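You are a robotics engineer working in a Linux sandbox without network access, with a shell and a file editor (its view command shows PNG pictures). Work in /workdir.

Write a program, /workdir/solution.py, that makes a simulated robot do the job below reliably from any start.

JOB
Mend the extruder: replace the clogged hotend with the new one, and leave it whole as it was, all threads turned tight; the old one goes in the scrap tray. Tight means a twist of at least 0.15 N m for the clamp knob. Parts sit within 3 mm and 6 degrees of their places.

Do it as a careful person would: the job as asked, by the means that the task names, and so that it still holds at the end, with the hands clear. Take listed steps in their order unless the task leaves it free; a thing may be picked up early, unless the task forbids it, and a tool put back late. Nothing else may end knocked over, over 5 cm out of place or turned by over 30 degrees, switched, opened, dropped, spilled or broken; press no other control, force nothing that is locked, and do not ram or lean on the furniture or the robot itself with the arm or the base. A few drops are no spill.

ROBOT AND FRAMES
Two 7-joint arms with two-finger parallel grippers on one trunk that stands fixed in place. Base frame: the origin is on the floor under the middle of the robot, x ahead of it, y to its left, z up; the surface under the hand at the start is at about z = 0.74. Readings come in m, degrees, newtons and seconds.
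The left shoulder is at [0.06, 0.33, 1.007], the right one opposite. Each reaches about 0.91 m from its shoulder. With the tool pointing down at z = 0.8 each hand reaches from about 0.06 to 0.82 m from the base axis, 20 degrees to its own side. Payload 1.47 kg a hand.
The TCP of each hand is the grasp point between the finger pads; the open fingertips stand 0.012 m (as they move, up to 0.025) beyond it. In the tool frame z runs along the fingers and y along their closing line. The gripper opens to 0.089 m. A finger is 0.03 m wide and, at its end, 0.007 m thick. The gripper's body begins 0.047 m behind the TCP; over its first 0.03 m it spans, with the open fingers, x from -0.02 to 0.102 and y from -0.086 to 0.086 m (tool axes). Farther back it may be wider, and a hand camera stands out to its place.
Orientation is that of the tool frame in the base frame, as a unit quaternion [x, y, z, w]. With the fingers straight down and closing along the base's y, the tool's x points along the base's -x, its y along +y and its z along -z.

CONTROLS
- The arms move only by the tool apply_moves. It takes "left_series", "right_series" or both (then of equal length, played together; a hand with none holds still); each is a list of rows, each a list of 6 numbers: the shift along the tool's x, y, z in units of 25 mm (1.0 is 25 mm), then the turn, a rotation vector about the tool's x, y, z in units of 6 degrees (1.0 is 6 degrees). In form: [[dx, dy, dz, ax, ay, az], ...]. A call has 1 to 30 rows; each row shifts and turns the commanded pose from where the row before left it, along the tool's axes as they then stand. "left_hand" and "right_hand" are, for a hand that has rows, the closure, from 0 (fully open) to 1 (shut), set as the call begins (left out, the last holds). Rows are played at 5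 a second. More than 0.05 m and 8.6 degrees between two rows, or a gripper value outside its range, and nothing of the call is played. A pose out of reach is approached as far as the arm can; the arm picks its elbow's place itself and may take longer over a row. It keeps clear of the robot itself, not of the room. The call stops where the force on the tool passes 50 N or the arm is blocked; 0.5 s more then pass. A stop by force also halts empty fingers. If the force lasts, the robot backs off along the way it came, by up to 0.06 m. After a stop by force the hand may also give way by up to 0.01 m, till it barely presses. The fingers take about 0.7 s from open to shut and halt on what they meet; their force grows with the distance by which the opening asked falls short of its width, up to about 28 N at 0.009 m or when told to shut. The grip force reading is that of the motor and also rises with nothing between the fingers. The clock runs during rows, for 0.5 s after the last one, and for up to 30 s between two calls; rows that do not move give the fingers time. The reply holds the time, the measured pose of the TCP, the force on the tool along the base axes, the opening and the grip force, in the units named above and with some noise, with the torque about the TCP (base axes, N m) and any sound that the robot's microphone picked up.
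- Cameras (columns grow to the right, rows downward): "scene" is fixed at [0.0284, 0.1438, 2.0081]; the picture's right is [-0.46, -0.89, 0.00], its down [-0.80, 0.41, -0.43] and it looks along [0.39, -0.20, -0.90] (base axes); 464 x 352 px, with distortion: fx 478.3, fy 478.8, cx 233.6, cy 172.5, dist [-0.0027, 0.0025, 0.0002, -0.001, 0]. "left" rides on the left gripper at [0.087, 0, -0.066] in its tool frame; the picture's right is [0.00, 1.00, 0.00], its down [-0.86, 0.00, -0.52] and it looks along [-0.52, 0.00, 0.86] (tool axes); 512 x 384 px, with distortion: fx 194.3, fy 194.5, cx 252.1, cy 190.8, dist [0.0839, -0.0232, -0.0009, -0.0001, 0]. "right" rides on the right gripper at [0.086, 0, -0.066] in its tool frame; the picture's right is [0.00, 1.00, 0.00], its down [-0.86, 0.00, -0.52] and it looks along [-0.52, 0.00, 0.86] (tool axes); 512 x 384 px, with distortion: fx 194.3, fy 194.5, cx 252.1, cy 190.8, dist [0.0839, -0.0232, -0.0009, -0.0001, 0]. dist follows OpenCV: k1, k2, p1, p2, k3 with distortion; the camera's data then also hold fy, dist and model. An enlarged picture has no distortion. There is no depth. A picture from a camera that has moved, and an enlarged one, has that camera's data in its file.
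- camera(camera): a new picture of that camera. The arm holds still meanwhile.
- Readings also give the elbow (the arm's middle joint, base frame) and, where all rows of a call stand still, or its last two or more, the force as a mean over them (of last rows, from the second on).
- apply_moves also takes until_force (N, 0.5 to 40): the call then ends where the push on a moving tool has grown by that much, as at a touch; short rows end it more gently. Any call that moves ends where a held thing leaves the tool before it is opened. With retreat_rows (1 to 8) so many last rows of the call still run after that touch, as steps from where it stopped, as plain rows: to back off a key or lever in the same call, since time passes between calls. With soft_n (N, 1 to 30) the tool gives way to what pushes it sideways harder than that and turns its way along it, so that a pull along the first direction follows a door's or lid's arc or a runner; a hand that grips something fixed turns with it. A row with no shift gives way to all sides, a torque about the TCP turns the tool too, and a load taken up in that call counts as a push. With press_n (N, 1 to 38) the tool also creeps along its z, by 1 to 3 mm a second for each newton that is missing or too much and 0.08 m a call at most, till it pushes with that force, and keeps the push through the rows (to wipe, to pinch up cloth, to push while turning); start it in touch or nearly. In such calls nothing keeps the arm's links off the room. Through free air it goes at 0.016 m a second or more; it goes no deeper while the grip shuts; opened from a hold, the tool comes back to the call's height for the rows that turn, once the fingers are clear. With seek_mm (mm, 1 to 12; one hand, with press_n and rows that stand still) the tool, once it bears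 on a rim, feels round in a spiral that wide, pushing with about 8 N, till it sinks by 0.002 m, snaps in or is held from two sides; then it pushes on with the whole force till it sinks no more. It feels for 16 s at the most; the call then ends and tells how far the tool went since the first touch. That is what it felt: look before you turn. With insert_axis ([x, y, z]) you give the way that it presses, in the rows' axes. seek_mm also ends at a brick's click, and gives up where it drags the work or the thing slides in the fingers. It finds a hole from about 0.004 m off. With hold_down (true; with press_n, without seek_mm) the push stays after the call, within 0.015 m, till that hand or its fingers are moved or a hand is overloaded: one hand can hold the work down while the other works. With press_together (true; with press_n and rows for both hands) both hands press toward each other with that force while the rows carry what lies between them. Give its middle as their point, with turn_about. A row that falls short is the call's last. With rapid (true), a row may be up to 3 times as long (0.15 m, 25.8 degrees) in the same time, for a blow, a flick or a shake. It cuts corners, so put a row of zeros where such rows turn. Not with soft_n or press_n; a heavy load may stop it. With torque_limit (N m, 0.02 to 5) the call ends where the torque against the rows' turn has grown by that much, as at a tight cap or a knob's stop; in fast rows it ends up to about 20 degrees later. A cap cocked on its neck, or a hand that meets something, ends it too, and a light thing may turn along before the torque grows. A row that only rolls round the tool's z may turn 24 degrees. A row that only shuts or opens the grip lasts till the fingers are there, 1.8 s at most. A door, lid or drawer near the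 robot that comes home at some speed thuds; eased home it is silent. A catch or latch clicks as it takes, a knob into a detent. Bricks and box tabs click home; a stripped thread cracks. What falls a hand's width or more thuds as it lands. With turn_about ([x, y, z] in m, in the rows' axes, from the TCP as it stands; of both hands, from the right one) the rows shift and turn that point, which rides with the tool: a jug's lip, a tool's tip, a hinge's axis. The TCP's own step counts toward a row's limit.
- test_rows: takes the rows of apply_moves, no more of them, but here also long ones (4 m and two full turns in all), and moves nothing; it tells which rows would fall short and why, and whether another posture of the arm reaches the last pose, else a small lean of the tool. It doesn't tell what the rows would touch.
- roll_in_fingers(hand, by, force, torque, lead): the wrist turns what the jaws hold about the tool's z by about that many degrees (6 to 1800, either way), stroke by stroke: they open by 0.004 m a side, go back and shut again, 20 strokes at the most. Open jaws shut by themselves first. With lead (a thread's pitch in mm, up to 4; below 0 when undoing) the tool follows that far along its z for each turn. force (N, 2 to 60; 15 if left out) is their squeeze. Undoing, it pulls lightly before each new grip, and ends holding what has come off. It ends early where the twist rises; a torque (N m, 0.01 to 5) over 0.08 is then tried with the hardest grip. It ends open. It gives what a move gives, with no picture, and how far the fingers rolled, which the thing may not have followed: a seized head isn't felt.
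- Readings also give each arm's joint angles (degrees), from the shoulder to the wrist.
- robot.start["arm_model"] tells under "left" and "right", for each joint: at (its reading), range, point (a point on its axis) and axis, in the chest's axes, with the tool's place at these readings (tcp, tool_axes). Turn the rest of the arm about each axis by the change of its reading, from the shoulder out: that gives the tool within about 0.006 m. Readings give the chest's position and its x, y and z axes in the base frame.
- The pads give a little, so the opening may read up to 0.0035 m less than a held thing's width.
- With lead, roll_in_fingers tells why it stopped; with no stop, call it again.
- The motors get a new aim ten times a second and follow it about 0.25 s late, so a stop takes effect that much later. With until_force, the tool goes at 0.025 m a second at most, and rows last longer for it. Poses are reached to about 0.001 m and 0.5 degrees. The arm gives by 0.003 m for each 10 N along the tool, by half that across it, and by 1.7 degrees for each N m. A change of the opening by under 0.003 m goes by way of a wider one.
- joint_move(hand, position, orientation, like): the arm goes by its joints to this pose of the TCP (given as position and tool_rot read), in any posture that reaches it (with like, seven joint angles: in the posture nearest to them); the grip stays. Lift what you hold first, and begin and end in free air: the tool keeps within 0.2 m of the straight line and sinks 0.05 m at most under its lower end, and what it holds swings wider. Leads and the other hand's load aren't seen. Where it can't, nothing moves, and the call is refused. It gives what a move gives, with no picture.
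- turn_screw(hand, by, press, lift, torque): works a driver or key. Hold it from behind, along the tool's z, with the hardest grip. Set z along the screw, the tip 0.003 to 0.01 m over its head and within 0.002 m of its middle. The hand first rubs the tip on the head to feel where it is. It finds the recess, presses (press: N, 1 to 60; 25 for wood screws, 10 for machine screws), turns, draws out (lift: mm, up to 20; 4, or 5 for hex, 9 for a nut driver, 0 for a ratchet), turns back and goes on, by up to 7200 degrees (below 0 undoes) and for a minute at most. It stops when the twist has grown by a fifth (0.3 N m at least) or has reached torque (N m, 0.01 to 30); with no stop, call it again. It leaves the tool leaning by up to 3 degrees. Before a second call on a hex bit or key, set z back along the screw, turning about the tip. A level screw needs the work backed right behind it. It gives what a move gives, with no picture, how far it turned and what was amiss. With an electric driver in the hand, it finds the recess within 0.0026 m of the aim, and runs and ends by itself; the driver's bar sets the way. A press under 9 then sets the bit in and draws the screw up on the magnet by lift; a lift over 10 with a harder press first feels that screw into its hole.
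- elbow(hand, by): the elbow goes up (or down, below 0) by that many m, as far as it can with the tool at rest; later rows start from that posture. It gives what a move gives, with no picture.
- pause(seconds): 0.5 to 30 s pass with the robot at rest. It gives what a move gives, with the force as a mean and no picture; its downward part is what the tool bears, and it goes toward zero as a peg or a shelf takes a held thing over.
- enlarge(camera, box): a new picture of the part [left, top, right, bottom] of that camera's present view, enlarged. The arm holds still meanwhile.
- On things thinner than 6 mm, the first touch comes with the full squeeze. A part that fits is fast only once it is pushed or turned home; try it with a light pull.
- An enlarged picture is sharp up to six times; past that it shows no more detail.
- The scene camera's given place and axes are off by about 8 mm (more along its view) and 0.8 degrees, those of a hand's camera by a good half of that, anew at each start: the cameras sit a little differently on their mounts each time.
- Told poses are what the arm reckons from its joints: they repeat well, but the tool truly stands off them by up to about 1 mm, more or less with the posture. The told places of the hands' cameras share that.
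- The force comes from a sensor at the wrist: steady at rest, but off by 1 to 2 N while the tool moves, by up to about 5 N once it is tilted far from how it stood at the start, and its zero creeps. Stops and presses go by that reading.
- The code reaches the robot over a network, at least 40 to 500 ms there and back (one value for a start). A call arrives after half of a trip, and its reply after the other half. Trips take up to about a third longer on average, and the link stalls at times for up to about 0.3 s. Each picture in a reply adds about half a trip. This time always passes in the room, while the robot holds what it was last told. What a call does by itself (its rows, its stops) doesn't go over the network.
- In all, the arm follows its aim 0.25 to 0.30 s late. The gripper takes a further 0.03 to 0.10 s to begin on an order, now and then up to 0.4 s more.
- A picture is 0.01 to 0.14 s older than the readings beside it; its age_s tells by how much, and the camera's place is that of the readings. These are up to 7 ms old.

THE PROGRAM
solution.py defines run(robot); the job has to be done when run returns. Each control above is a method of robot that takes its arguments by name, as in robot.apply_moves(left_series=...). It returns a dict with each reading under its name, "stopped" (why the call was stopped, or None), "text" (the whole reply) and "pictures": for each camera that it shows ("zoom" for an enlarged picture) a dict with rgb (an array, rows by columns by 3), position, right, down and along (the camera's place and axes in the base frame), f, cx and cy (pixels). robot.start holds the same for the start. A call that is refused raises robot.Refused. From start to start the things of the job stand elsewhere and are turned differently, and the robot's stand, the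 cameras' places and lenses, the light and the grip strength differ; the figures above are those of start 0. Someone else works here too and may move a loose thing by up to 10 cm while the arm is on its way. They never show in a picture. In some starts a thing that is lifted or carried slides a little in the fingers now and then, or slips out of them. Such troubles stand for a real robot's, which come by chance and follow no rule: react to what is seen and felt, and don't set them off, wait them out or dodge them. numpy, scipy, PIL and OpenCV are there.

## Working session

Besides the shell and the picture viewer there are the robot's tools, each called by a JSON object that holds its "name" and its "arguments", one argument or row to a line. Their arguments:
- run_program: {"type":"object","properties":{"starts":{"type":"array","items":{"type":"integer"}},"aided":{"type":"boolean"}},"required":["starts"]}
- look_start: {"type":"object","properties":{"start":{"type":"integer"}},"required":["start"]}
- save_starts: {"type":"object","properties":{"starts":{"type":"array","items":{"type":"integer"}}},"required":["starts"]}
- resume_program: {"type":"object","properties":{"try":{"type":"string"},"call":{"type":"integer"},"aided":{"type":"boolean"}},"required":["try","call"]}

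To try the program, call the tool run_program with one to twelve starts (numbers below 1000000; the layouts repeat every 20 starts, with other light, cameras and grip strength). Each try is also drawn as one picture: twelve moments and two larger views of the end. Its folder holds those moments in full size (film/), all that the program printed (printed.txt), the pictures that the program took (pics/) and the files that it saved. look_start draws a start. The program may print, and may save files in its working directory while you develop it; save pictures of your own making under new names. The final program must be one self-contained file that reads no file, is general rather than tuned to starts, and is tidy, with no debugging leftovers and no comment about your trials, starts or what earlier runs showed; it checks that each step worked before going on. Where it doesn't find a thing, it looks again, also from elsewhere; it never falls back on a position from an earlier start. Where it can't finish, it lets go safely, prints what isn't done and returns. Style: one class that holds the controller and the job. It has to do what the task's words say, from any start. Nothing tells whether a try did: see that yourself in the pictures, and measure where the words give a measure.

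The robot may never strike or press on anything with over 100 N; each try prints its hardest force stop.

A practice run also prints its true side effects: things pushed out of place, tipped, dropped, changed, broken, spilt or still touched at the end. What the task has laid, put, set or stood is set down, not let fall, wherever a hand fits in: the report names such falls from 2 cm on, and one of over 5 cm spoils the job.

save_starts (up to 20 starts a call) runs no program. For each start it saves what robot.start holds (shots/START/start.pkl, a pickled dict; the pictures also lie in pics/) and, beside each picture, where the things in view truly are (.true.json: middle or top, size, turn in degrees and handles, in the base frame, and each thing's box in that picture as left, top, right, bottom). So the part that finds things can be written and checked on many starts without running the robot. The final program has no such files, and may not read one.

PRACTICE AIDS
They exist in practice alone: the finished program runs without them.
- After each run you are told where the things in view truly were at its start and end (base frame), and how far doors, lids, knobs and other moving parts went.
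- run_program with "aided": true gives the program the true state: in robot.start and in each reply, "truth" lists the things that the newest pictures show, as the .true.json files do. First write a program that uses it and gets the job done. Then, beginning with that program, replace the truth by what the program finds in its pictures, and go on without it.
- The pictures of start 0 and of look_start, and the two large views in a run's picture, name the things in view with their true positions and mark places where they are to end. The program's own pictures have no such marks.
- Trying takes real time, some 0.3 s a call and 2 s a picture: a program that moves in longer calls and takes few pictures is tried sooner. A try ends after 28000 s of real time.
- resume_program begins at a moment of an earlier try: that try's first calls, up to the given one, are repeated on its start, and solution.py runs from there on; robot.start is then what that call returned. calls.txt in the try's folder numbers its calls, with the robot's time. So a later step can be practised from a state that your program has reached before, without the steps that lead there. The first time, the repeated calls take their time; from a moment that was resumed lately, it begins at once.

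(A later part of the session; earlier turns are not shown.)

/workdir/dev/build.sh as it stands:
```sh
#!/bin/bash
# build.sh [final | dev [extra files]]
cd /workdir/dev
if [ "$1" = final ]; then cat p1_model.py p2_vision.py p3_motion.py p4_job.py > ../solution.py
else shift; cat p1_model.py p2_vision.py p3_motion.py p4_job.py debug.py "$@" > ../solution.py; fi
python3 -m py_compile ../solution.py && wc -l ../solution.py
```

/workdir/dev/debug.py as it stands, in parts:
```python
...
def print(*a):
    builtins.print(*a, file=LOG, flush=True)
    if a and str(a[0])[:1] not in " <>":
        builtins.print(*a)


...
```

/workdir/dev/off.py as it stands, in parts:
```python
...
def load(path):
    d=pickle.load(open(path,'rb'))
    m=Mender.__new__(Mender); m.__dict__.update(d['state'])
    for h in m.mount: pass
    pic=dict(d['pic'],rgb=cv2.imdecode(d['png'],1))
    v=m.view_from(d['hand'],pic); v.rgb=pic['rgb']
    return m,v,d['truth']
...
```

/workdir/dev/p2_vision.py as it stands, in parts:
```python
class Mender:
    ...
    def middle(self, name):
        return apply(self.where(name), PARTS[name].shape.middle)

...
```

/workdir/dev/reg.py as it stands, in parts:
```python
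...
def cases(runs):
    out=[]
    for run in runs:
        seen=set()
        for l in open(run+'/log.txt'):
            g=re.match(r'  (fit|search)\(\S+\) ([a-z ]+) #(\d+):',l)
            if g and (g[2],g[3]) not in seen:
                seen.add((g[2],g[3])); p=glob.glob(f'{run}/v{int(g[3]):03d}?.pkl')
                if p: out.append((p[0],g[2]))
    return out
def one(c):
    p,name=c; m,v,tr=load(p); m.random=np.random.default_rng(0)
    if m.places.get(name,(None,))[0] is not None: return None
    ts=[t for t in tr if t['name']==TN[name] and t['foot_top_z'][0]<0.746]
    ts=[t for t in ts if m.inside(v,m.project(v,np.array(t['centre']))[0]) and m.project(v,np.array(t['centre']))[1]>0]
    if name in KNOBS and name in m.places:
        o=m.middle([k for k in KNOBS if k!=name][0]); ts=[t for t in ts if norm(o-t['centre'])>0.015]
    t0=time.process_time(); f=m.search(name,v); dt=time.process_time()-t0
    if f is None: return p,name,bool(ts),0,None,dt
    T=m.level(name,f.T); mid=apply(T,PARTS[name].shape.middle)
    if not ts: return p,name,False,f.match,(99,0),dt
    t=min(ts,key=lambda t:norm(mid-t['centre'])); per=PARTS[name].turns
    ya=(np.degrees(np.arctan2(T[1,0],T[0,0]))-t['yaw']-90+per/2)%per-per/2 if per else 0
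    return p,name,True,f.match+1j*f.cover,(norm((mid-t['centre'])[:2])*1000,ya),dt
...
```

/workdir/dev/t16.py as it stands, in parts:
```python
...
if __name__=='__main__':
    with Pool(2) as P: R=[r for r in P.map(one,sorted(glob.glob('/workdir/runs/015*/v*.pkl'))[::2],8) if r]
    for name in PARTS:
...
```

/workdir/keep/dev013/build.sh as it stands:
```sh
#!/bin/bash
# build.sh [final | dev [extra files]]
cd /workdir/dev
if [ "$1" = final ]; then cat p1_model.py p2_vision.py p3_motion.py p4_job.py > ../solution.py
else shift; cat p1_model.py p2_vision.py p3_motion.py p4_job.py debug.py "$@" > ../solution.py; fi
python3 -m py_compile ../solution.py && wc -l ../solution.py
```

{"name": "run_program", "arguments": {
  "starts": [0,3,6,10,14,15,17,19],
  "aided": true
}}

```text
start 0: the program ran to its end; ended at 584 s after 287 calls; force stops 0; side effects: none; picture: runs/018_start0/film.png
truly, at the start (base frame, m): extruder body middle [0.459, -0.135, 0.761], turned -122.0 degrees; new hotend middle [0.489, -0.011, 0.751], turned 155.0 degrees; hotend clamp middle [0.448, -0.129, 0.765], turned -122.0 degrees; fan shroud middle [0.43, -0.117, 0.766], turned -122.0 degrees; clamp knob middle [0.463, -0.104, 0.787], turned -122.0 degrees; clamp knob middle [0.433, -0.153, 0.787], turned -122.0 degrees; clogged hotend middle [0.425, -0.114, 0.759], turned -122.0 degrees; scrap top [0.525, 0.13, 0.744], turned -90.0 degrees; scrap tray middle [0.525, 0.13, 0.754], turned -90.0 degrees; plug-in relay middle [0.516, 0.275, 0.764], turned -90.0 degrees; leaflet middle [0.78, -0.218, 0.873], turned -87.0 degrees; blade fuse middle [0.516, 0.32, 0.759], turned -90.0 degrees; terminal plug middle [0.564, 0.294, 0.759], turned -90.0 degrees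; parts stand middle [0.54, 0.32, 0.748], turned -90.0 degrees; blade fuse middle [0.516, 0.365, 0.759], turned -90.0 degrees
truly, at the end (base frame, m): extruder body middle [0.467, -0.139, 0.761], turned -111.0 degrees; new hotend middle [0.431, -0.126, 0.759], turned -110.0 degrees; hotend clamp middle [0.491, -0.28, 0.746], turned -126.0 degrees; fan shroud middle [0.338, -0.049, 0.758], turned -96.0 degrees; clamp knob middle [0.555, -0.068, 0.751], turned 6.0 degrees; clamp knob middle [0.409, -0.238, 0.751], turned -3.0 degrees; clogged hotend middle [0.523, 0.13, 0.755], turned -95.0 degrees; scrap top [0.525, 0.13, 0.744], turned -90.0 degrees; leaflet middle [0.78, -0.218, 0.873], turned -87.0 degrees; blade fuse middle [0.516, 0.365, 0.759], turned -90.0 degrees; blade fuse middle [0.516, 0.32, 0.759], turned -90.0 degrees; plug-in relay middle [0.516, 0.275, 0.764], turned -90.0 degrees; terminal plug middle [0.564, 0.346, 0.759], turned -90.0 degrees; parts stand middle [0.54, 0.32, 0.748], turned -90.0 degrees; terminal plug middle [0.564, 0.294, 0.759], turned -90.0 degrees; thumb nut middle [0.655, 0.36, 0.751], turned 90.0 degrees
DROP shroud aside 1.0 from 35 mm, off body 150 (call 97)
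LOST right shroud (after call 99)
DROP old hotend tray 0.0 from 46 mm, off body 37 (call 118)
LOST right old hotend (after call 120)
FIND right old hotend (after call 122)
DROP new hotend seat 1.0 from 58 mm, off body 36 (call 156)
LOST right new hotend (after call 158)
Stopped: the clamp did not get there in many tries.
Not done: the clamp has not been fitted.
Not done: the shroud has not been fitted.
Not done: the left knob has not been fitted.
Not done: the right knob has not been fitted.

start 3: the program ran to its end; ended at 414 s after 165 calls; force stops 0; side effects: none; picture: runs/018_start3/film.png
truly, at the start (base frame, m): extruder body middle [0.559, -0.193, 0.761], turned -153.0 degrees; new hotend middle [0.467, -0.035, 0.751], turned -97.0 degrees; hotend clamp middle [0.553, -0.182, 0.765], turned -153.0 degrees; fan shroud middle [0.544, -0.163, 0.766], turned -153.0 degrees; clamp knob middle [0.579, -0.168, 0.787], turned -153.0 degrees; clamp knob middle [0.528, -0.195, 0.787], turned -153.0 degrees; clogged hotend middle [0.541, -0.157, 0.759], turned -153.0 degrees; scrap top [0.44, 0.083, 0.744], turned -57.0 degrees; scrap tray middle [0.44, 0.083, 0.754], turned -57.0 degrees; plug-in relay middle [0.516, 0.325, 0.764], turned -90.0 degrees
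truly, at the end (base frame, m): extruder body middle [0.563, -0.193, 0.761], turned -147.0 degrees; new hotend middle [0.467, -0.035, 0.751], turned -97.0 degrees; hotend clamp middle [0.557, -0.182, 0.765], turned -147.0 degrees; fan shroud middle [0.525, -0.141, 0.764], turned -144.0 degrees; clamp knob middle [0.605, -0.085, 0.751], turned -10.0 degrees; clamp knob middle [0.449, -0.225, 0.751], turned -22.0 degrees; clogged hotend middle [0.541, -0.16, 0.759], turned -147.0 degrees; scrap top [0.44, 0.083, 0.744], turned -57.0 degrees; scrap tray middle [0.44, 0.083, 0.754], turned -57.0 degrees; leaflet middle [0.82, -0.098, 0.873], turned -97.0 degrees; blade fuse middle [0.516, 0.415, 0.759], turned -90.0 degrees; blade fuse middle [0.516, 0.37, 0.759], turned -90.0 degrees; plug-in relay middle [0.516, 0.325, 0.764], turned -90.0 degrees; terminal plug middle [0.564, 0.396, 0.759], turned -90.0 degrees; parts stand middle [0.54, 0.37, 0.748], turned -90.0 degrees; terminal plug middle [0.564, 0.344, 0.759], turned -90.0 degrees
DROP shroud aside 0.3 from 58 mm, off body 35 (call 102)
LOST right shroud (after call 104)
FIND right shroud (after call 106)
FIND right shroud (after call 123)
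FIND right shroud (after call 148)
FIND right shroud (after call 154)
FIND right shroud (after call 160)
Stopped: the shroud did not stay where it was seen.
Not done: the shroud has not been taken off.
Not done: the clamp has not been taken off.
Not done: the old hotend has not been put in the scrap tray.
Not done: the new hotend has not been fitted.
Not done: the clamp has not been fitted.
Not done: the shroud has not been fitted.
Not done: the left knob has not been fitted.
Not done: the right knob has not been fitted.

start 6: the program ran to its end; ended at 443 s after 238 calls; force stops 0; side effects: none; picture: runs/018_start6/film.png
truly, at the start (base frame, m): extruder body middle [0.469, -0.126, 0.761], turned -93.0 degrees; new hotend middle [0.48, 0.109, 0.751], turned 91.0 degrees; hotend clamp middle [0.457, -0.125, 0.765], turned -93.0 degrees; fan shroud middle [0.435, -0.124, 0.766], turned -93.0 degrees; clamp knob middle [0.458, -0.096, 0.787], turned -93.0 degrees; clamp knob middle [0.456, -0.154, 0.787], turned -93.0 degrees; clogged hotend middle [0.43, -0.124, 0.759], turned -93.0 degrees; scrap top [0.607, 0.03, 0.744], turned 91.0 degrees; scrap tray middle [0.607, 0.03, 0.754], turned 91.0 degrees; plug-in relay middle [0.516, 0.325, 0.764], turned -90.0 degrees
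truly, at the end (base frame, m): extruder body middle [0.47, -0.126, 0.761], turned -86.0 degrees; new hotend middle [0.48, 0.109, 0.751], turned 91.0 degrees; hotend clamp middle [0.458, -0.127, 0.765], turned -86.0 degrees; fan shroud middle [0.337, -0.082, 0.761], turned -74.0 degrees; clamp knob middle [0.435, -0.014, 0.751], turned 51.0 degrees; clamp knob middle [0.429, -0.235, 0.751], turned 35.0 degrees; clogged hotend middle [0.43, -0.128, 0.759], turned -86.0 degrees; scrap top [0.607, 0.03, 0.744], turned 91.0 degrees; blade fuse middle [0.516, 0.415, 0.759], turned -90.0 degrees; blade fuse middle [0.516, 0.37, 0.759], turned -90.0 degrees; plug-in relay middle [0.516, 0.325, 0.764], turned -90.0 degrees; terminal plug middle [0.564, 0.396, 0.759], turned -90.0 degrees; parts stand middle [0.54, 0.37, 0.748], turned -90.0 degrees; terminal plug middle [0.564, 0.344, 0.759], turned -90.0 degrees; leaflet middle [0.812, -0.075, 0.873], turned -94.0 degrees; scrap tray middle [0.607, 0.03, 0.754], turned 91.0 degrees
DROP shroud aside 1.0 from 35 mm, off body 151 (call 95)
LOST right shroud (after call 97)
FIND right shroud (after call 99)
FIND right shroud (after call 136)
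FIND right shroud (after call 177)
Stopped: the shroud was not to be seen.
Not done: the shroud has not been taken off.
Not done: the clamp has not been taken off.
Not done: the old hotend has not been put in the scrap tray.
Not done: the new hotend has not been fitted.
Not done: the clamp has not been fitted.
Not done: the shroud has not been fitted.
Not done: the left knob has not been fitted.
Not done: the right knob has not been fitted.

start 10: the program ran to its end; ended at 769 s after 312 calls; force stops 0; side effects: none; picture: runs/018_start10/film.png
truly, at the start (base frame, m): extruder body middle [0.55, -0.281, 0.761], turned -99.0 degrees; new hotend middle [0.406, -0.17, 0.751], turned 48.0 degrees; hotend clamp middle [0.538, -0.279, 0.765], turned -99.0 degrees; fan shroud middle [0.516, -0.276, 0.766], turned -99.0 degrees; clamp knob middle [0.542, -0.25, 0.787], turned -99.0 degrees; clamp knob middle [0.533, -0.308, 0.787], turned -99.0 degrees; clogged hotend middle [0.511, -0.275, 0.759], turned -99.0 degrees; scrap top [0.572, -0.065, 0.744], turned 54.0 degrees; scrap tray middle [0.572, -0.065, 0.754], turned 54.0 degrees; plug-in relay middle [0.516, 0.175, 0.764], turned -90.0 degrees; blade fuse middle [0.516, 0.22, 0.759], turned -90.0 degrees; terminal plug middle [0.564, 0.194, 0.759], turned -90.0 degrees
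truly, at the end (base frame, m): extruder body middle [0.551, -0.281, 0.761], turned -99.0 degrees; new hotend middle [0.511, -0.275, 0.759], turned -99.0 degrees; hotend clamp middle [0.538, -0.279, 0.765], turned -99.0 degrees; fan shroud middle [0.517, -0.276, 0.766], turned -99.0 degrees; clamp knob middle [0.543, -0.25, 0.787], turned 124.0 degrees; clamp knob middle [0.534, -0.308, 0.787], turned -134.0 degrees; clogged hotend middle [0.571, -0.072, 0.755], turned -79.0 degrees; scrap top [0.572, -0.065, 0.744], turned 54.0 degrees; scrap tray middle [0.572, -0.065, 0.754], turned 54.0 degrees; leaflet middle [0.812, -0.108, 0.873], turned -102.0 degrees; blade fuse middle [0.516, 0.265, 0.759], turned -90.0 degrees; blade fuse middle [0.516, 0.22, 0.759], turned -90.0 degrees; stepper driver middle [0.518, 0.622, 0.756], turned -96.0 degrees; terminal plug middle [0.564, 0.246, 0.759], turned -90.0 degrees; plug-in relay middle [0.516, 0.175, 0.764], turned -90.0 degrees; parts stand middle [0.54, 0.22, 0.748], turned -90.0 degrees
DROP shroud aside 1.0 from 27 mm, off body 150 (call 89)
LOST right shroud (after call 91)
DROP old hotend tray 0.0 from 46 mm, off body 37 (call 110)
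LOST right old hotend (after call 112)
FIND right old hotend (after call 114)
DROP new hotend seat 0.0 from 29 mm, off body 183 (call 136)
LOST right new hotend (after call 138)
FIND right new hotend (after call 140)
DROP shroud seat 0.3 from 58 mm, off body 119 (call 189)
LOST right shroud (after call 191)
FIND right shroud (after call 193)
The left knob bears a twist of 0.20 N m.
The right knob bears a twist of 0.21 N m.
The extruder is mended, and the old hotend lies in the scrap tray.

start 14: the program ran to its end; ended at 371 s after 168 calls; force stops 0; side effects: none; picture: runs/018_start14/film.png
truly, at the start (base frame, m): extruder body middle [0.575, -0.043, 0.761], turned -85.0 degrees; new hotend middle [0.554, 0.045, 0.751], turned -99.0 degrees; hotend clamp middle [0.562, -0.045, 0.765], turned -85.0 degrees; fan shroud middle [0.541, -0.046, 0.766], turned -85.0 degrees; clamp knob middle [0.56, -0.016, 0.787], turned -85.0 degrees; clamp knob middle [0.564, -0.073, 0.787], turned -85.0 degrees; clogged hotend middle [0.535, -0.047, 0.759], turned -85.0 degrees; scrap top [0.471, 0.152, 0.744], turned -99.0 degrees; scrap tray middle [0.471, 0.152, 0.754], turned -99.0 degrees; plug-in relay middle [0.516, 0.325, 0.764], turned -90.0 degrees; terminal plug middle [0.564, 0.344, 0.759], turned -90.0 degrees; blade fuse middle [0.516, 0.37, 0.759], turned -90.0 degrees; parts stand middle [0.54, 0.37, 0.748], turned -90.0 degrees; blade fuse middle [0.516, 0.415, 0.759], turned -90.0 degrees; terminal plug middle [0.564, 0.396, 0.759], turned -90.0 degrees; thumb nut middle [0.661, 0.34, 0.751], turned 90.0 degrees
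truly, at the end (base frame, m): extruder body middle [0.574, -0.042, 0.761], turned -81.0 degrees; new hotend middle [0.554, 0.045, 0.751], turned -99.0 degrees; hotend clamp middle [0.562, -0.044, 0.765], turned -80.0 degrees; fan shroud middle [0.433, -0.06, 0.761], turned -82.0 degrees; clamp knob middle [0.465, 0.014, 0.751], turned 58.0 degrees; clamp knob middle [0.545, -0.155, 0.751], turned 45.0 degrees; clogged hotend middle [0.535, -0.048, 0.759], turned -81.0 degrees; scrap top [0.471, 0.152, 0.744], turned -99.0 degrees; blade fuse middle [0.516, 0.415, 0.759], turned -90.0 degrees; blade fuse middle [0.516, 0.37, 0.759], turned -90.0 degrees; plug-in relay middle [0.516, 0.325, 0.764], turned -90.0 degrees; terminal plug middle [0.564, 0.396, 0.759], turned -90.0 degrees; parts stand middle [0.54, 0.37, 0.748], turned -90.0 degrees; terminal plug middle [0.564, 0.344, 0.759], turned -90.0 degrees; scrap tray middle [0.471, 0.152, 0.754], turned -99.0 degrees; thumb nut middle [0.655, 0.41, 0.751], turned 90.0 degrees
DROP shroud aside 0.6 from 50 mm, off body 120 (call 93)
LOST right shroud (after call 95)
FIND right shroud (after call 97)
Stopped: the shroud was not to be seen.
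Not done: the shroud has not been taken off.
Not done: the clamp has not been taken off.
Not done: the old hotend has not been put in the scrap tray.
Not done: the new hotend has not been fitted.
Not done: the clamp has not been fitted.
Not done: the shroud has not been fitted.
Not done: the left knob has not been fitted.
Not done: the right knob has not been fitted.

start 15: the program ran to its end; ended at 1031 s after 443 calls; force stops 0; side effects: none; picture: runs/018_start15/film.png
truly, at the start (base frame, m): extruder body middle [0.623, -0.129, 0.761], turned -60.0 degrees; new hotend middle [0.481, -0.12, 0.751], turned -175.0 degrees; hotend clamp middle [0.612, -0.136, 0.765], turned -60.0 degrees; fan shroud middle [0.593, -0.147, 0.766], turned -60.0 degrees; clamp knob middle [0.597, -0.111, 0.787], turned -60.0 degrees; clamp knob middle [0.626, -0.161, 0.787], turned -60.0 degrees; clogged hotend middle [0.588, -0.149, 0.759], turned -60.0 degrees; scrap top [0.511, 0.08, 0.744], turned -158.0 degrees; scrap tray middle [0.511, 0.08, 0.754], turned -158.0 degrees; plug-in relay middle [0.516, 0.275, 0.764], turned -90.0 degrees; terminal plug middle [0.564, 0.294, 0.759], turned -90.0 degrees; blade fuse middle [0.516, 0.32, 0.759], turned -90.0 degrees; parts stand middle [0.54, 0.32, 0.748], turned -90.0 degrees; terminal plug middle [0.564, 0.346, 0.759], turned -90.0 degrees; blade fuse middle [0.516, 0.365, 0.759], turned -90.0 degrees; thumb nut middle [0.661, 0.29, 0.751], turned 90.0 degrees
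truly, at the end (base frame, m): extruder body middle [0.622, -0.128, 0.761], turned -60.0 degrees; new hotend middle [0.588, -0.149, 0.759], turned -59.0 degrees; hotend clamp middle [0.612, -0.135, 0.765], turned -60.0 degrees; fan shroud middle [0.593, -0.146, 0.766], turned -60.0 degrees; clamp knob middle [0.597, -0.11, 0.787], turned 151.0 degrees; clamp knob middle [0.626, -0.16, 0.787], turned -118.0 degrees; clogged hotend middle [0.514, 0.073, 0.755], turned 160.0 degrees; scrap top [0.511, 0.08, 0.744], turned -158.0 degrees; leaflet middle [0.831, -0.142, 0.873], turned -81.0 degrees; scrap tray middle [0.511, 0.08, 0.754], turned -158.0 degrees; blade fuse middle [0.516, 0.365, 0.759], turned -90.0 degrees; blade fuse middle [0.516, 0.32, 0.759], turned -90.0 degrees; plug-in relay middle [0.516, 0.275, 0.764], turned -90.0 degrees; terminal plug middle [0.564, 0.346, 0.759], turned -90.0 degrees; parts stand middle [0.54, 0.32, 0.748], turned -90.0 degrees; terminal plug middle [0.564, 0.294, 0.759], turned -90.0 degrees
DROP shroud aside 1.0 from 34 mm, off body 152 (call 87)
LOST right shroud (after call 89)
DROP old hotend tray 0.3 from 59 mm, off body 36 (call 110)
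LOST right old hotend (after call 112)
FIND right old hotend (after call 114)
DROP new hotend seat 0.0 from 38 mm, off body 139 (call 141)
LOST right new hotend (after call 143)
FIND right new hotend (after call 145)
DROP shroud seat 0.6 from 58 mm, off body 87 (call 286)
LOST right shroud (after call 288)
FIND right shroud (after call 290)
SLID shroud False [0 0 0 0 0 0] (call 325)
SLID shroud False [0 0 0 0 0 0] (call 327)
The left knob bears a twist of 0.20 N m.
The right knob bears a twist of 0.23 N m.
The extruder is mended, and the old hotend lies in the scrap tray.

start 17: the program ran to its end; ended at 587 s after 312 calls; force stops 0; side effects: none; picture: runs/018_start17/film.png
truly, at the start (base frame, m): extruder body middle [0.52, -0.202, 0.761], turned -75.0 degrees; new hotend middle [0.617, -0.081, 0.751], turned 89.0 degrees; hotend clamp middle [0.508, -0.205, 0.765], turned -75.0 degrees; fan shroud middle [0.487, -0.211, 0.766], turned -75.0 degrees; clamp knob middle [0.5, -0.177, 0.787], turned -75.0 degrees; clamp knob middle [0.515, -0.233, 0.787], turned -75.0 degrees; clogged hotend middle [0.481, -0.212, 0.759], turned -75.0 degrees; scrap top [0.563, 0.03, 0.744], turned 152.0 degrees; scrap tray middle [0.563, 0.03, 0.754], turned 152.0 degrees; plug-in relay middle [0.516, 0.325, 0.764], turned -90.0 degrees
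truly, at the end (base frame, m): extruder body middle [0.519, -0.202, 0.761], turned -72.0 degrees; new hotend middle [0.617, -0.081, 0.751], turned 89.0 degrees; hotend clamp middle [0.507, -0.206, 0.765], turned -72.0 degrees; fan shroud middle [0.457, -0.223, 0.764], turned -72.0 degrees; clamp knob middle [0.454, -0.104, 0.751], turned 69.0 degrees; clamp knob middle [0.495, -0.315, 0.751], turned 52.0 degrees; clogged hotend middle [0.481, -0.214, 0.759], turned -72.0 degrees; scrap top [0.563, 0.03, 0.744], turned 152.0 degrees; scrap tray middle [0.563, 0.03, 0.754], turned 152.0 degrees; leaflet middle [0.774, -0.119, 0.873], turned -93.0 degrees; blade fuse middle [0.516, 0.415, 0.759], turned -90.0 degrees; blade fuse middle [0.516, 0.37, 0.759], turned -90.0 degrees; plug-in relay middle [0.516, 0.325, 0.764], turned -90.0 degrees; terminal plug middle [0.564, 0.396, 0.759], turned -90.0 degrees; parts stand middle [0.54, 0.37, 0.748], turned -90.0 degrees; terminal plug middle [0.564, 0.344, 0.759], turned -90.0 degrees
DROP shroud aside 0.3 from 59 mm, off body 36 (call 89)
LOST right shroud (after call 91)
FIND right shroud (after call 93)
FIND right shroud (after call 156)
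FIND right shroud (after call 210)
FIND right shroud (after call 229)
FIND right shroud (after call 293)
Stopped: the shroud did not stay where it was seen.
Not done: the shroud has not been taken off.
Not done: the clamp has not been taken off.
Not done: the old hotend has not been put in the scrap tray.
Not done: the new hotend has not been fitted.
Not done: the clamp has not been fitted.
Not done: the shroud has not been fitted.
Not done: the left knob has not been fitted.
Not done: the right knob has not been fitted.

start 19: the program ran to its end; ended at 399 s after 180 calls; force stops 0; side effects: none; picture: runs/018_start19/film.png
truly, at the start (base frame, m): extruder body middle [0.603, -0.282, 0.761], turned -114.0 degrees; new hotend middle [0.522, -0.146, 0.751], turned -143.0 degrees; hotend clamp middle [0.591, -0.277, 0.765], turned -114.0 degrees; fan shroud middle [0.572, -0.268, 0.766], turned -114.0 degrees; clamp knob middle [0.603, -0.251, 0.787], turned -114.0 degrees; clamp knob middle [0.58, -0.304, 0.787], turned -114.0 degrees; clogged hotend middle [0.566, -0.266, 0.759], turned -114.0 degrees; scrap top [0.524, 0.014, 0.744], turned 97.0 degrees; scrap tray middle [0.524, 0.014, 0.754], turned 97.0 degrees; plug-in relay middle [0.516, 0.175, 0.764], turned -90.0 degrees; terminal plug middle [0.564, 0.194, 0.759], turned -90.0 degrees; blade fuse middle [0.516, 0.22, 0.759], turned -90.0 degrees; parts stand middle [0.54, 0.22, 0.748], turned -90.0 degrees; blade fuse middle [0.516, 0.265, 0.759], turned -90.0 degrees; terminal plug middle [0.564, 0.246, 0.759], turned -90.0 degrees; thumb nut middle [0.661, 0.19, 0.751], turned 90.0 degrees
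truly, at the end (base frame, m): extruder body middle [0.606, -0.279, 0.761], turned -105.0 degrees; new hotend middle [0.522, -0.146, 0.751], turned -143.0 degrees; hotend clamp middle [0.593, -0.276, 0.765], turned -105.0 degrees; fan shroud middle [0.563, -0.27, 0.766], turned -105.0 degrees; clamp knob middle [0.485, -0.22, 0.751], turned 31.0 degrees; clamp knob middle [0.535, -0.371, 0.751], turned 19.0 degrees; clogged hotend middle [0.567, -0.268, 0.759], turned -105.0 degrees; scrap top [0.524, 0.014, 0.744], turned 97.0 degrees; leaflet middle [0.803, -0.175, 0.873], turned -93.0 degrees; scrap tray middle [0.524, 0.014, 0.754], turned 97.0 degrees; blade fuse middle [0.516, 0.265, 0.759], turned -90.0 degrees; blade fuse middle [0.516, 0.22, 0.759], turned -90.0 degrees; terminal plug middle [0.564, 0.246, 0.759], turned -90.0 degrees; plug-in relay middle [0.516, 0.175, 0.764], turned -90.0 degrees; parts stand middle [0.54, 0.22, 0.748], turned -90.0 degrees; terminal plug middle [0.564, 0.194, 0.759], turned -90.0 degrees
DROP shroud aside 0.3 from 58 mm, off body 38 (call 87)
LOST right shroud (after call 89)
FIND right shroud (after call 91)
FIND right shroud (after call 95)
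FIND right shroud (after call 144)
FIND right shroud (after call 155)
FIND right shroud (after call 161)
Stopped: the shroud did not stay where it was seen.
Not done: the shroud has not been taken off.
Not done: the clamp has not been taken off.
Not done: the old hotend has not been put in the scrap tray.
Not done: the new hotend has not been fitted.
Not done: the clamp has not been fitted.
Not done: the shroud has not been fitted.
Not done: the left knob has not been fitted.
Not done: the right knob has not been fitted.
```

```bash
cd /workdir/dev; ./build.sh final; export OMP_NUM_THREADS=1 OPENBLAS_NUM_THREADS=1; cat mont.py; cat > drops.py <<'EOF'
# drops.py RUNGLOB: how each dropped part lay, and a montage of the first views after the drop
from off import *
import re
TN={'new hotend':'new hotend','old hotend':'clogged hotend','clamp':'hotend clamp','shroud':'fan shroud','left knob':'clamp knob','right knob':'clamp knob'}
ims=[]
for run in sorted(sum([glob.glob('/workdir/runs/'+g) for g in sys.argv[1:]],[])):
    for l in open(run+'/log.txt'):
        k=re.match(r'DROP (.*) (aside|tray|seat) (\S+) from.*call (\d+)',l)
        if not k: continue
        name,n=k[1],int(k[4])
        p=[p for p in sorted(glob.glob(run+'/v*.pkl')) if int(os.path.basename(p)[1:4])>n][:1]
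        if not p: continue
        m,v,truth=load(p[0])
        ts=[t for t in truth if t['name']==TN[name]]
        t=min(ts,key=lambda t:norm(m.middle(name)-t['centre'])) if ts else None
        print(len(ims),p[0][14:-4],l.strip()[5:-10],t and (np.round((t['centre']-m.middle(name))*1000),'z',t['centre'][2],'tilt',t['tilt'],t['foot_top_z']))
        im=cv2.resize(v.rgb,(320,240),interpolation=cv2.INTER_AREA); cv2.putText(im,str(len(ims)),(5,20),0,0.7,(255,255,255),2); ims.append(im)
ims+=[0*ims[0]]*(-len(ims)%4)
cv2.imwrite('/workdir/pics/drops.png',np.vstack([np.hstack(ims[i:i+4]) for i in range(0,len(ims),4)])[...,::-1])
EOF
python3 drops.py '018_*'
```

```text
1269 ../solution.py
import sys,cv2,numpy as np
def mont(files,out,cols=3,scale=1):
    ims=[cv2.imread(f) if isinstance(f,str) else f for f in files]
    H=max(i.shape[0] for i in ims);W=max(i.shape[1] for i in ims)
    ims=[cv2.copyMakeBorder(i,0,H-i.shape[0],0,W-i.shape[1],cv2.BORDER_CONSTANT) for i in ims]
    while len(ims)%cols: ims.append(ims[0]*0)
    m=np.vstack([np.hstack(ims[i:i+cols]) for i in range(0,len(ims),cols)])
    if scale!=1: m=cv2.resize(m,None,fx=scale,fy=scale,interpolation=cv2.INTER_CUBIC if scale>1 else cv2.INTER_AREA)
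    cv2.imwrite(out,m)
if __name__=='__main__':
    d=sys.argv[1]; mont([f'{d}/{n}.png' for n in sys.argv[4:]],'/workdir/pics/v.png',int(sys.argv[2]),float(sys.argv[3]))
0 018_start0/v101r shroud aside 1.0 from 35 mm, off body 150 (array([ 3.,  6., -0.]), 'z', 0.758, 'tilt', 0, [0.74, 0.776])
1 018_start0/v122r old hotend tray 0.0 from 46 mm, off body 37  (array([-102., -250.,    4.]), 'z', 0.759, 'tilt', 0, [0.748, 0.77])
2 018_start0/v160r new hotend seat 1.0 from 58 mm, off body 36  (array([-2.,  2.,  0.]), 'z', 0.759, 'tilt', 3, [0.746, 0.772])
3 018_start10/v093r shroud aside 1.0 from 27 mm, off body 150 (array([ 1.,  8., -0.]), 'z', 0.758, 'tilt', 0, [0.74, 0.776])
4 018_start10/v114r old hotend tray 0.0 from 46 mm, off body 37  (array([ -64., -206.,    4.]), 'z', 0.759, 'tilt', 3, [0.747, 0.772])
5 018_start10/v140r new hotend seat 0.0 from 29 mm, off body 183  (array([-106.,  108.,   -8.]), 'z', 0.751, 'tilt', 0, [0.74, 0.762])
6 018_start10/v193r shroud seat 0.3 from 58 mm, off body 119  (array([  34., -112.,   -8.]), 'z', 0.758, 'tilt', 0, [0.74, 0.776])
7 018_start14/v097r shroud aside 0.6 from 50 mm, off body 120 (array([ 2., 23.,  2.]), 'z', 0.761, 'tilt', 55, [0.727, 0.794])
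8 018_start15/v091r shroud aside 1.0 from 34 mm, off body 152 (array([-12.,  -5.,  -0.]), 'z', 0.758, 'tilt', 0, [0.74, 0.776])
9 018_start15/v114r old hotend tray 0.3 from 59 mm, off body 36  (array([ -20., -271.,   -4.]), 'z', 0.751, 'tilt', 90, [0.74, 0.762])
10 018_start15/v145r new hotend seat 0.0 from 38 mm, off body 139  (array([-91.,  23.,  -8.]), 'z', 0.751, 'tilt', 0, [0.74, 0.762])
11 018_start15/v290r shroud seat 0.6 from 58 mm, off body 87  (array([-32., -35.,  -6.]), 'z', 0.76, 'tilt', 5, [0.74, 0.781])
12 018_start17/v093r shroud aside 0.3 from 59 mm, off body 36 (array([ 98., -93.,   6.]), 'z', 0.764, 'tilt', 12, [0.74, 0.787])
13 018_start19/v091r shroud aside 0.3 from 58 mm, off body 38 (array([113.,  45.,   8.]), 'z', 0.766, 'tilt', 1, [0.748, 0.784])
14 018_start3/v106r shroud aside 0.3 from 58 mm, off body 35  (array([120.,  -6.,   5.]), 'z', 0.764, 'tilt', 12, [0.74, 0.788])
15 018_start6/v099r shroud aside 1.0 from 35 mm, off body 151 (array([12.,  3.,  3.]), 'z', 0.761, 'tilt', 55, [0.727, 0.794])
```

View /workdir/pics/drops.png

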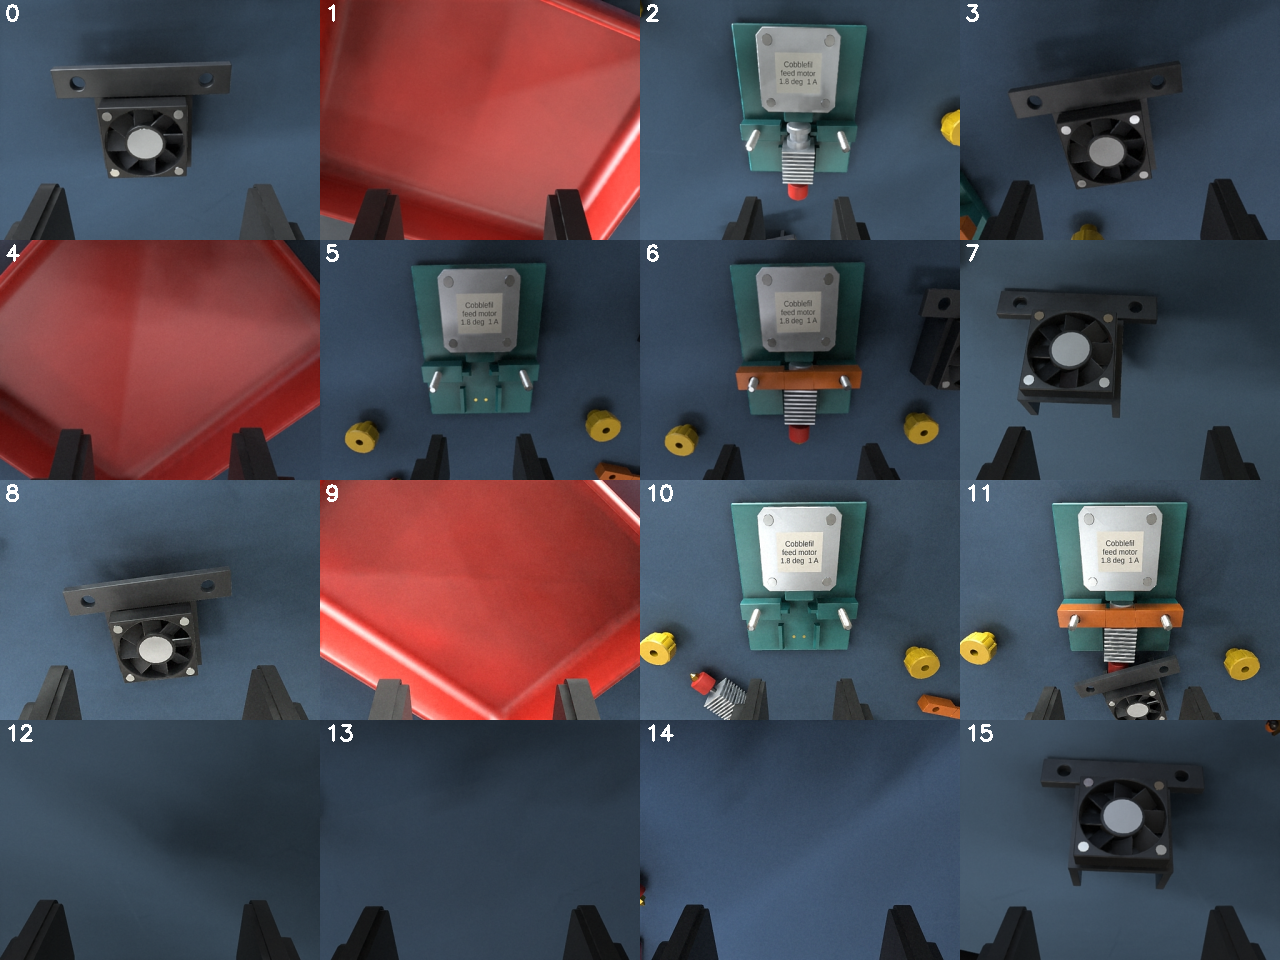

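```bash
cd /workdir/dev; export OMP_NUM_THREADS=1 OPENBLAS_NUM_THREADS=1; grep -E "fit\(|search\(|FIND|LOST" ../runs/018_start19/log.txt | sed -n '/LOST/,$p' | head -14 | cut -c1-150; echo; grep -E "fit\(|search\(|FIND|LOST" ../runs/018_start3/log.txt | sed -n '/LOST/,$p' | head -8 | cut -c1-150
python3 - <<'EOF'
import re,glob,collections,numpy as np,pickle
st=collections.defaultdict(list)
for f in glob.glob('/workdir/runs/01[56]_*/log.txt'):
    ctx=''
    for l in open(f):
        if l.startswith('> '): ctx=l.split()[1]
        k=re.match(r'  (fit|search)\((\S+)s\) (.*) #\d+: edge (\S+) cover (\S+) \[(\S+) (\S+) (\S+)',l)
        if k and ctx=='see' and float(k[8])<735: st[k[1],k[3].split()[-1]].append((float(k[4]),float(k[5]),float(k[2])))
for k,v in sorted(st.items()):
    v=np.array(v); print(k,len(v),'edge',np.percentile(v[:,0],[5,20,50,90]).round(2),'cover',np.percentile(v[:,1],[5,20,50,90]).round(2),'t',v[:,2].mean().round(1))
AM=pickle.load(open('/workdir/shots/0/start.pkl','rb'))['arm_model']['right']
print(AM['range']); print(np.round(AM['point'],3).tolist(), AM['at'])
EOF
cat reg.py
```

```text
LOST right shroud (after call 89)
  fit(0.1s) shroud #91: edge 0.00 cover 0.22 [471.0 -320.2 732.1 | -14.7 -0.0 0.1]
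  search(0.4s) shroud #91: none
FIND right shroud (after call 91)
  fit(0.2s) shroud #93: edge 0.16 cover 0.71 [592.7 -274.6 737.9 | -14.4 -0.2 -0.1]
  fit(0.2s) shroud #93: edge 0.17 cover 0.64 [592.4 -274.3 743.7 | -14.4 0.1 -0.0]
  search(1.3s) shroud #93: edge 0.66 cover 0.81 [585.0 -267.8 731.8 | -14.6 0.0 0.0]
  fit(0.2s) shroud #95: edge 0.22 cover 0.76 [582.5 -270.2 732.0 | -18.1 0.0 0.0]
  search(1.2s) shroud #95: none
FIND right shroud (after call 95)
  fit(0.1s) shroud #97: edge 0.21 cover 0.55 [592.1 -275.1 739.2 | -14.9 0.6 -0.8]
  fit(0.1s) shroud #97: edge 0.21 cover 0.58 [592.8 -274.9 745.4 | -13.9 -0.1 0.8]
  search(1.2s) shroud #97: none
  fit(0.0s) shroud #98: edge 0.00 cover 0.00 [593.1 -274.5 739.7 | -14.8 0.0 0.0]

LOST right shroud (after call 104)
  fit(0.1s) shroud #106: edge 0.00 cover 0.22 [421.6 -149.6 732.2 | -42.0 -0.0 0.3]
  search(0.3s) shroud #106: none
FIND right shroud (after call 106)
  fit(0.2s) shroud #108: edge 0.14 cover 0.88 [556.5 -181.6 741.0 | -57.0 0.1 -0.3]
  fit(0.2s) shroud #108: edge 0.14 cover 0.86 [556.3 -182.0 744.1 | -56.6 -0.0 -0.1]
  search(1.6s) shroud #108: none
  fit(0.0s) shroud #109: edge 0.00 cover 0.00 [556.5 -181.9 739.7 | -56.8 0.0 0.0]
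('fit', 'clamp') 48 edge [0.96 0.98 0.99 1.  ] cover [0.79 0.82 0.85 0.94] t 0.0
('fit', 'hotend') 40 edge [0.23 0.77 0.86 0.92] cover [0.32 0.8  0.86 0.89] t 0.1
('fit', 'knob') 101 edge [0.96 1.   1.   1.  ] cover [0.68 0.77 0.92 0.95] t 0.0
('fit', 'shroud') 54 edge [0.47 0.72 0.81 0.88] cover [0.59 0.85 0.88 0.92] t 0.1
('search', 'hotend') 6 edge [0.78 0.82 0.84 0.92] cover [0.78 0.82 0.88 0.88] t 1.0
('search', 'shroud') 7 edge [0.66 0.67 0.69 0.69] cover [0.82 0.85 0.87 0.89] t 0.8
[[-175.0, 175.0], [-116.0, 118.0], [-175.0, 175.0], [-3.0, 181.0], [-175.0, 175.0], [-95.0, 178.0], [-175.0, 175.0]]
[[0.06, -0.33, 0.0], [0.06, -0.33, 0.0], [-0.016, -0.17, 0.234], [0.033, -0.174, 0.252], [0.37, -0.273, 0.264], [0.37, -0.273, 0.264], [0.44, -0.302, 0.167]] [-64.69, -37.16, 53.68, 124.83, 29.5, 80.63, 157.4]
# regression: search without a prior on saved close views
from off import *
import re,collections
from multiprocessing import Pool
TN={'body':'extruder body','tray':'scrap tray','new hotend':'new hotend','old hotend':'clogged hotend','clamp':'hotend clamp','shroud':'fan shroud','left knob':'clamp knob','right knob':'clamp knob'}
def cases(runs):
    out=[]
    for run in runs:
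        seen=set()
        for l in open(run+'/log.txt'):
            g=re.match(r'  (fit|search)\(\S+\) ([a-z ]+) #(\d+):',l)
            if g and (g[2],g[3]) not in seen:
                seen.add((g[2],g[3])); p=glob.glob(f'{run}/v{int(g[3]):03d}?.pkl')
                if p: out.append((p[0],g[2]))
    return out
def one(c):
    p,name=c; m,v,tr=load(p); m.random=np.random.default_rng(0)
    if m.places.get(name,(None,))[0] is not None: return None
    ts=[t for t in tr if t['name']==TN[name] and t['foot_top_z'][0]<0.746]
    ts=[t for t in ts if m.inside(v,m.project(v,np.array(t['centre']))[0]) and m.project(v,np.array(t['centre']))[1]>0]
    if name in KNOBS and name in m.places:
        o=m.middle([k for k in KNOBS if k!=name][0]); ts=[t for t in ts if norm(o-t['centre'])>0.015]
    t0=time.process_time(); f=m.search(name,v); dt=time.process_time()-t0
    if f is None: return p,name,bool(ts),0,None,dt
    T=m.level(name,f.T); mid=apply(T,PARTS[name].shape.middle)
    if not ts: return p,name,False,f.match,(99,0),dt
    t=min(ts,key=lambda t:norm(mid-t['centre'])); per=PARTS[name].turns
    ya=(np.degrees(np.arctan2(T[1,0],T[0,0]))-t['yaw']-90+per/2)%per-per/2 if per else 0
    return p,name,True,f.match+1j*f.cover,(norm((mid-t['centre'])[:2])*1000,ya),dt
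if __name__=='__main__':
    cs=cases(sorted(sum([glob.glob('/workdir/runs/'+g) for g in sys.argv[2:]],[])))
    k=int(sys.argv[1]); cs=[c for i,c in enumerate(cs) if i%k==0 or c[1] in('tray',) and i%2==0]
    with Pool(2) as P: R=[r for r in P.map(one,cs,4) if r]
    for name in PARTS:
        rs=[r for r in R if r[1]==name]
        good=[r for r in rs if r[4] and r[4][0]<16 and abs(r[4][1])<6]
        bad=[r for r in rs if r[4] and r not in good]; miss=[r for r in rs if r[2] and not r[4]]
        if rs: print(name,len(rs),'good',len(good),[np.round(np.percentile([g(r[3]) for r in good] or [0],[0,10,50]),2).tolist() for g in (np.real,np.imag)],'t %.1f'%max(r[5] for r in rs),'\n   FALSE',[(r[0][18:-4],str(np.round(r[3],2)),np.round(r[4]).tolist()) for r in bad][:8],'\n   MISS',len(miss),[r[0][18:-4] for r in miss][:10])
```

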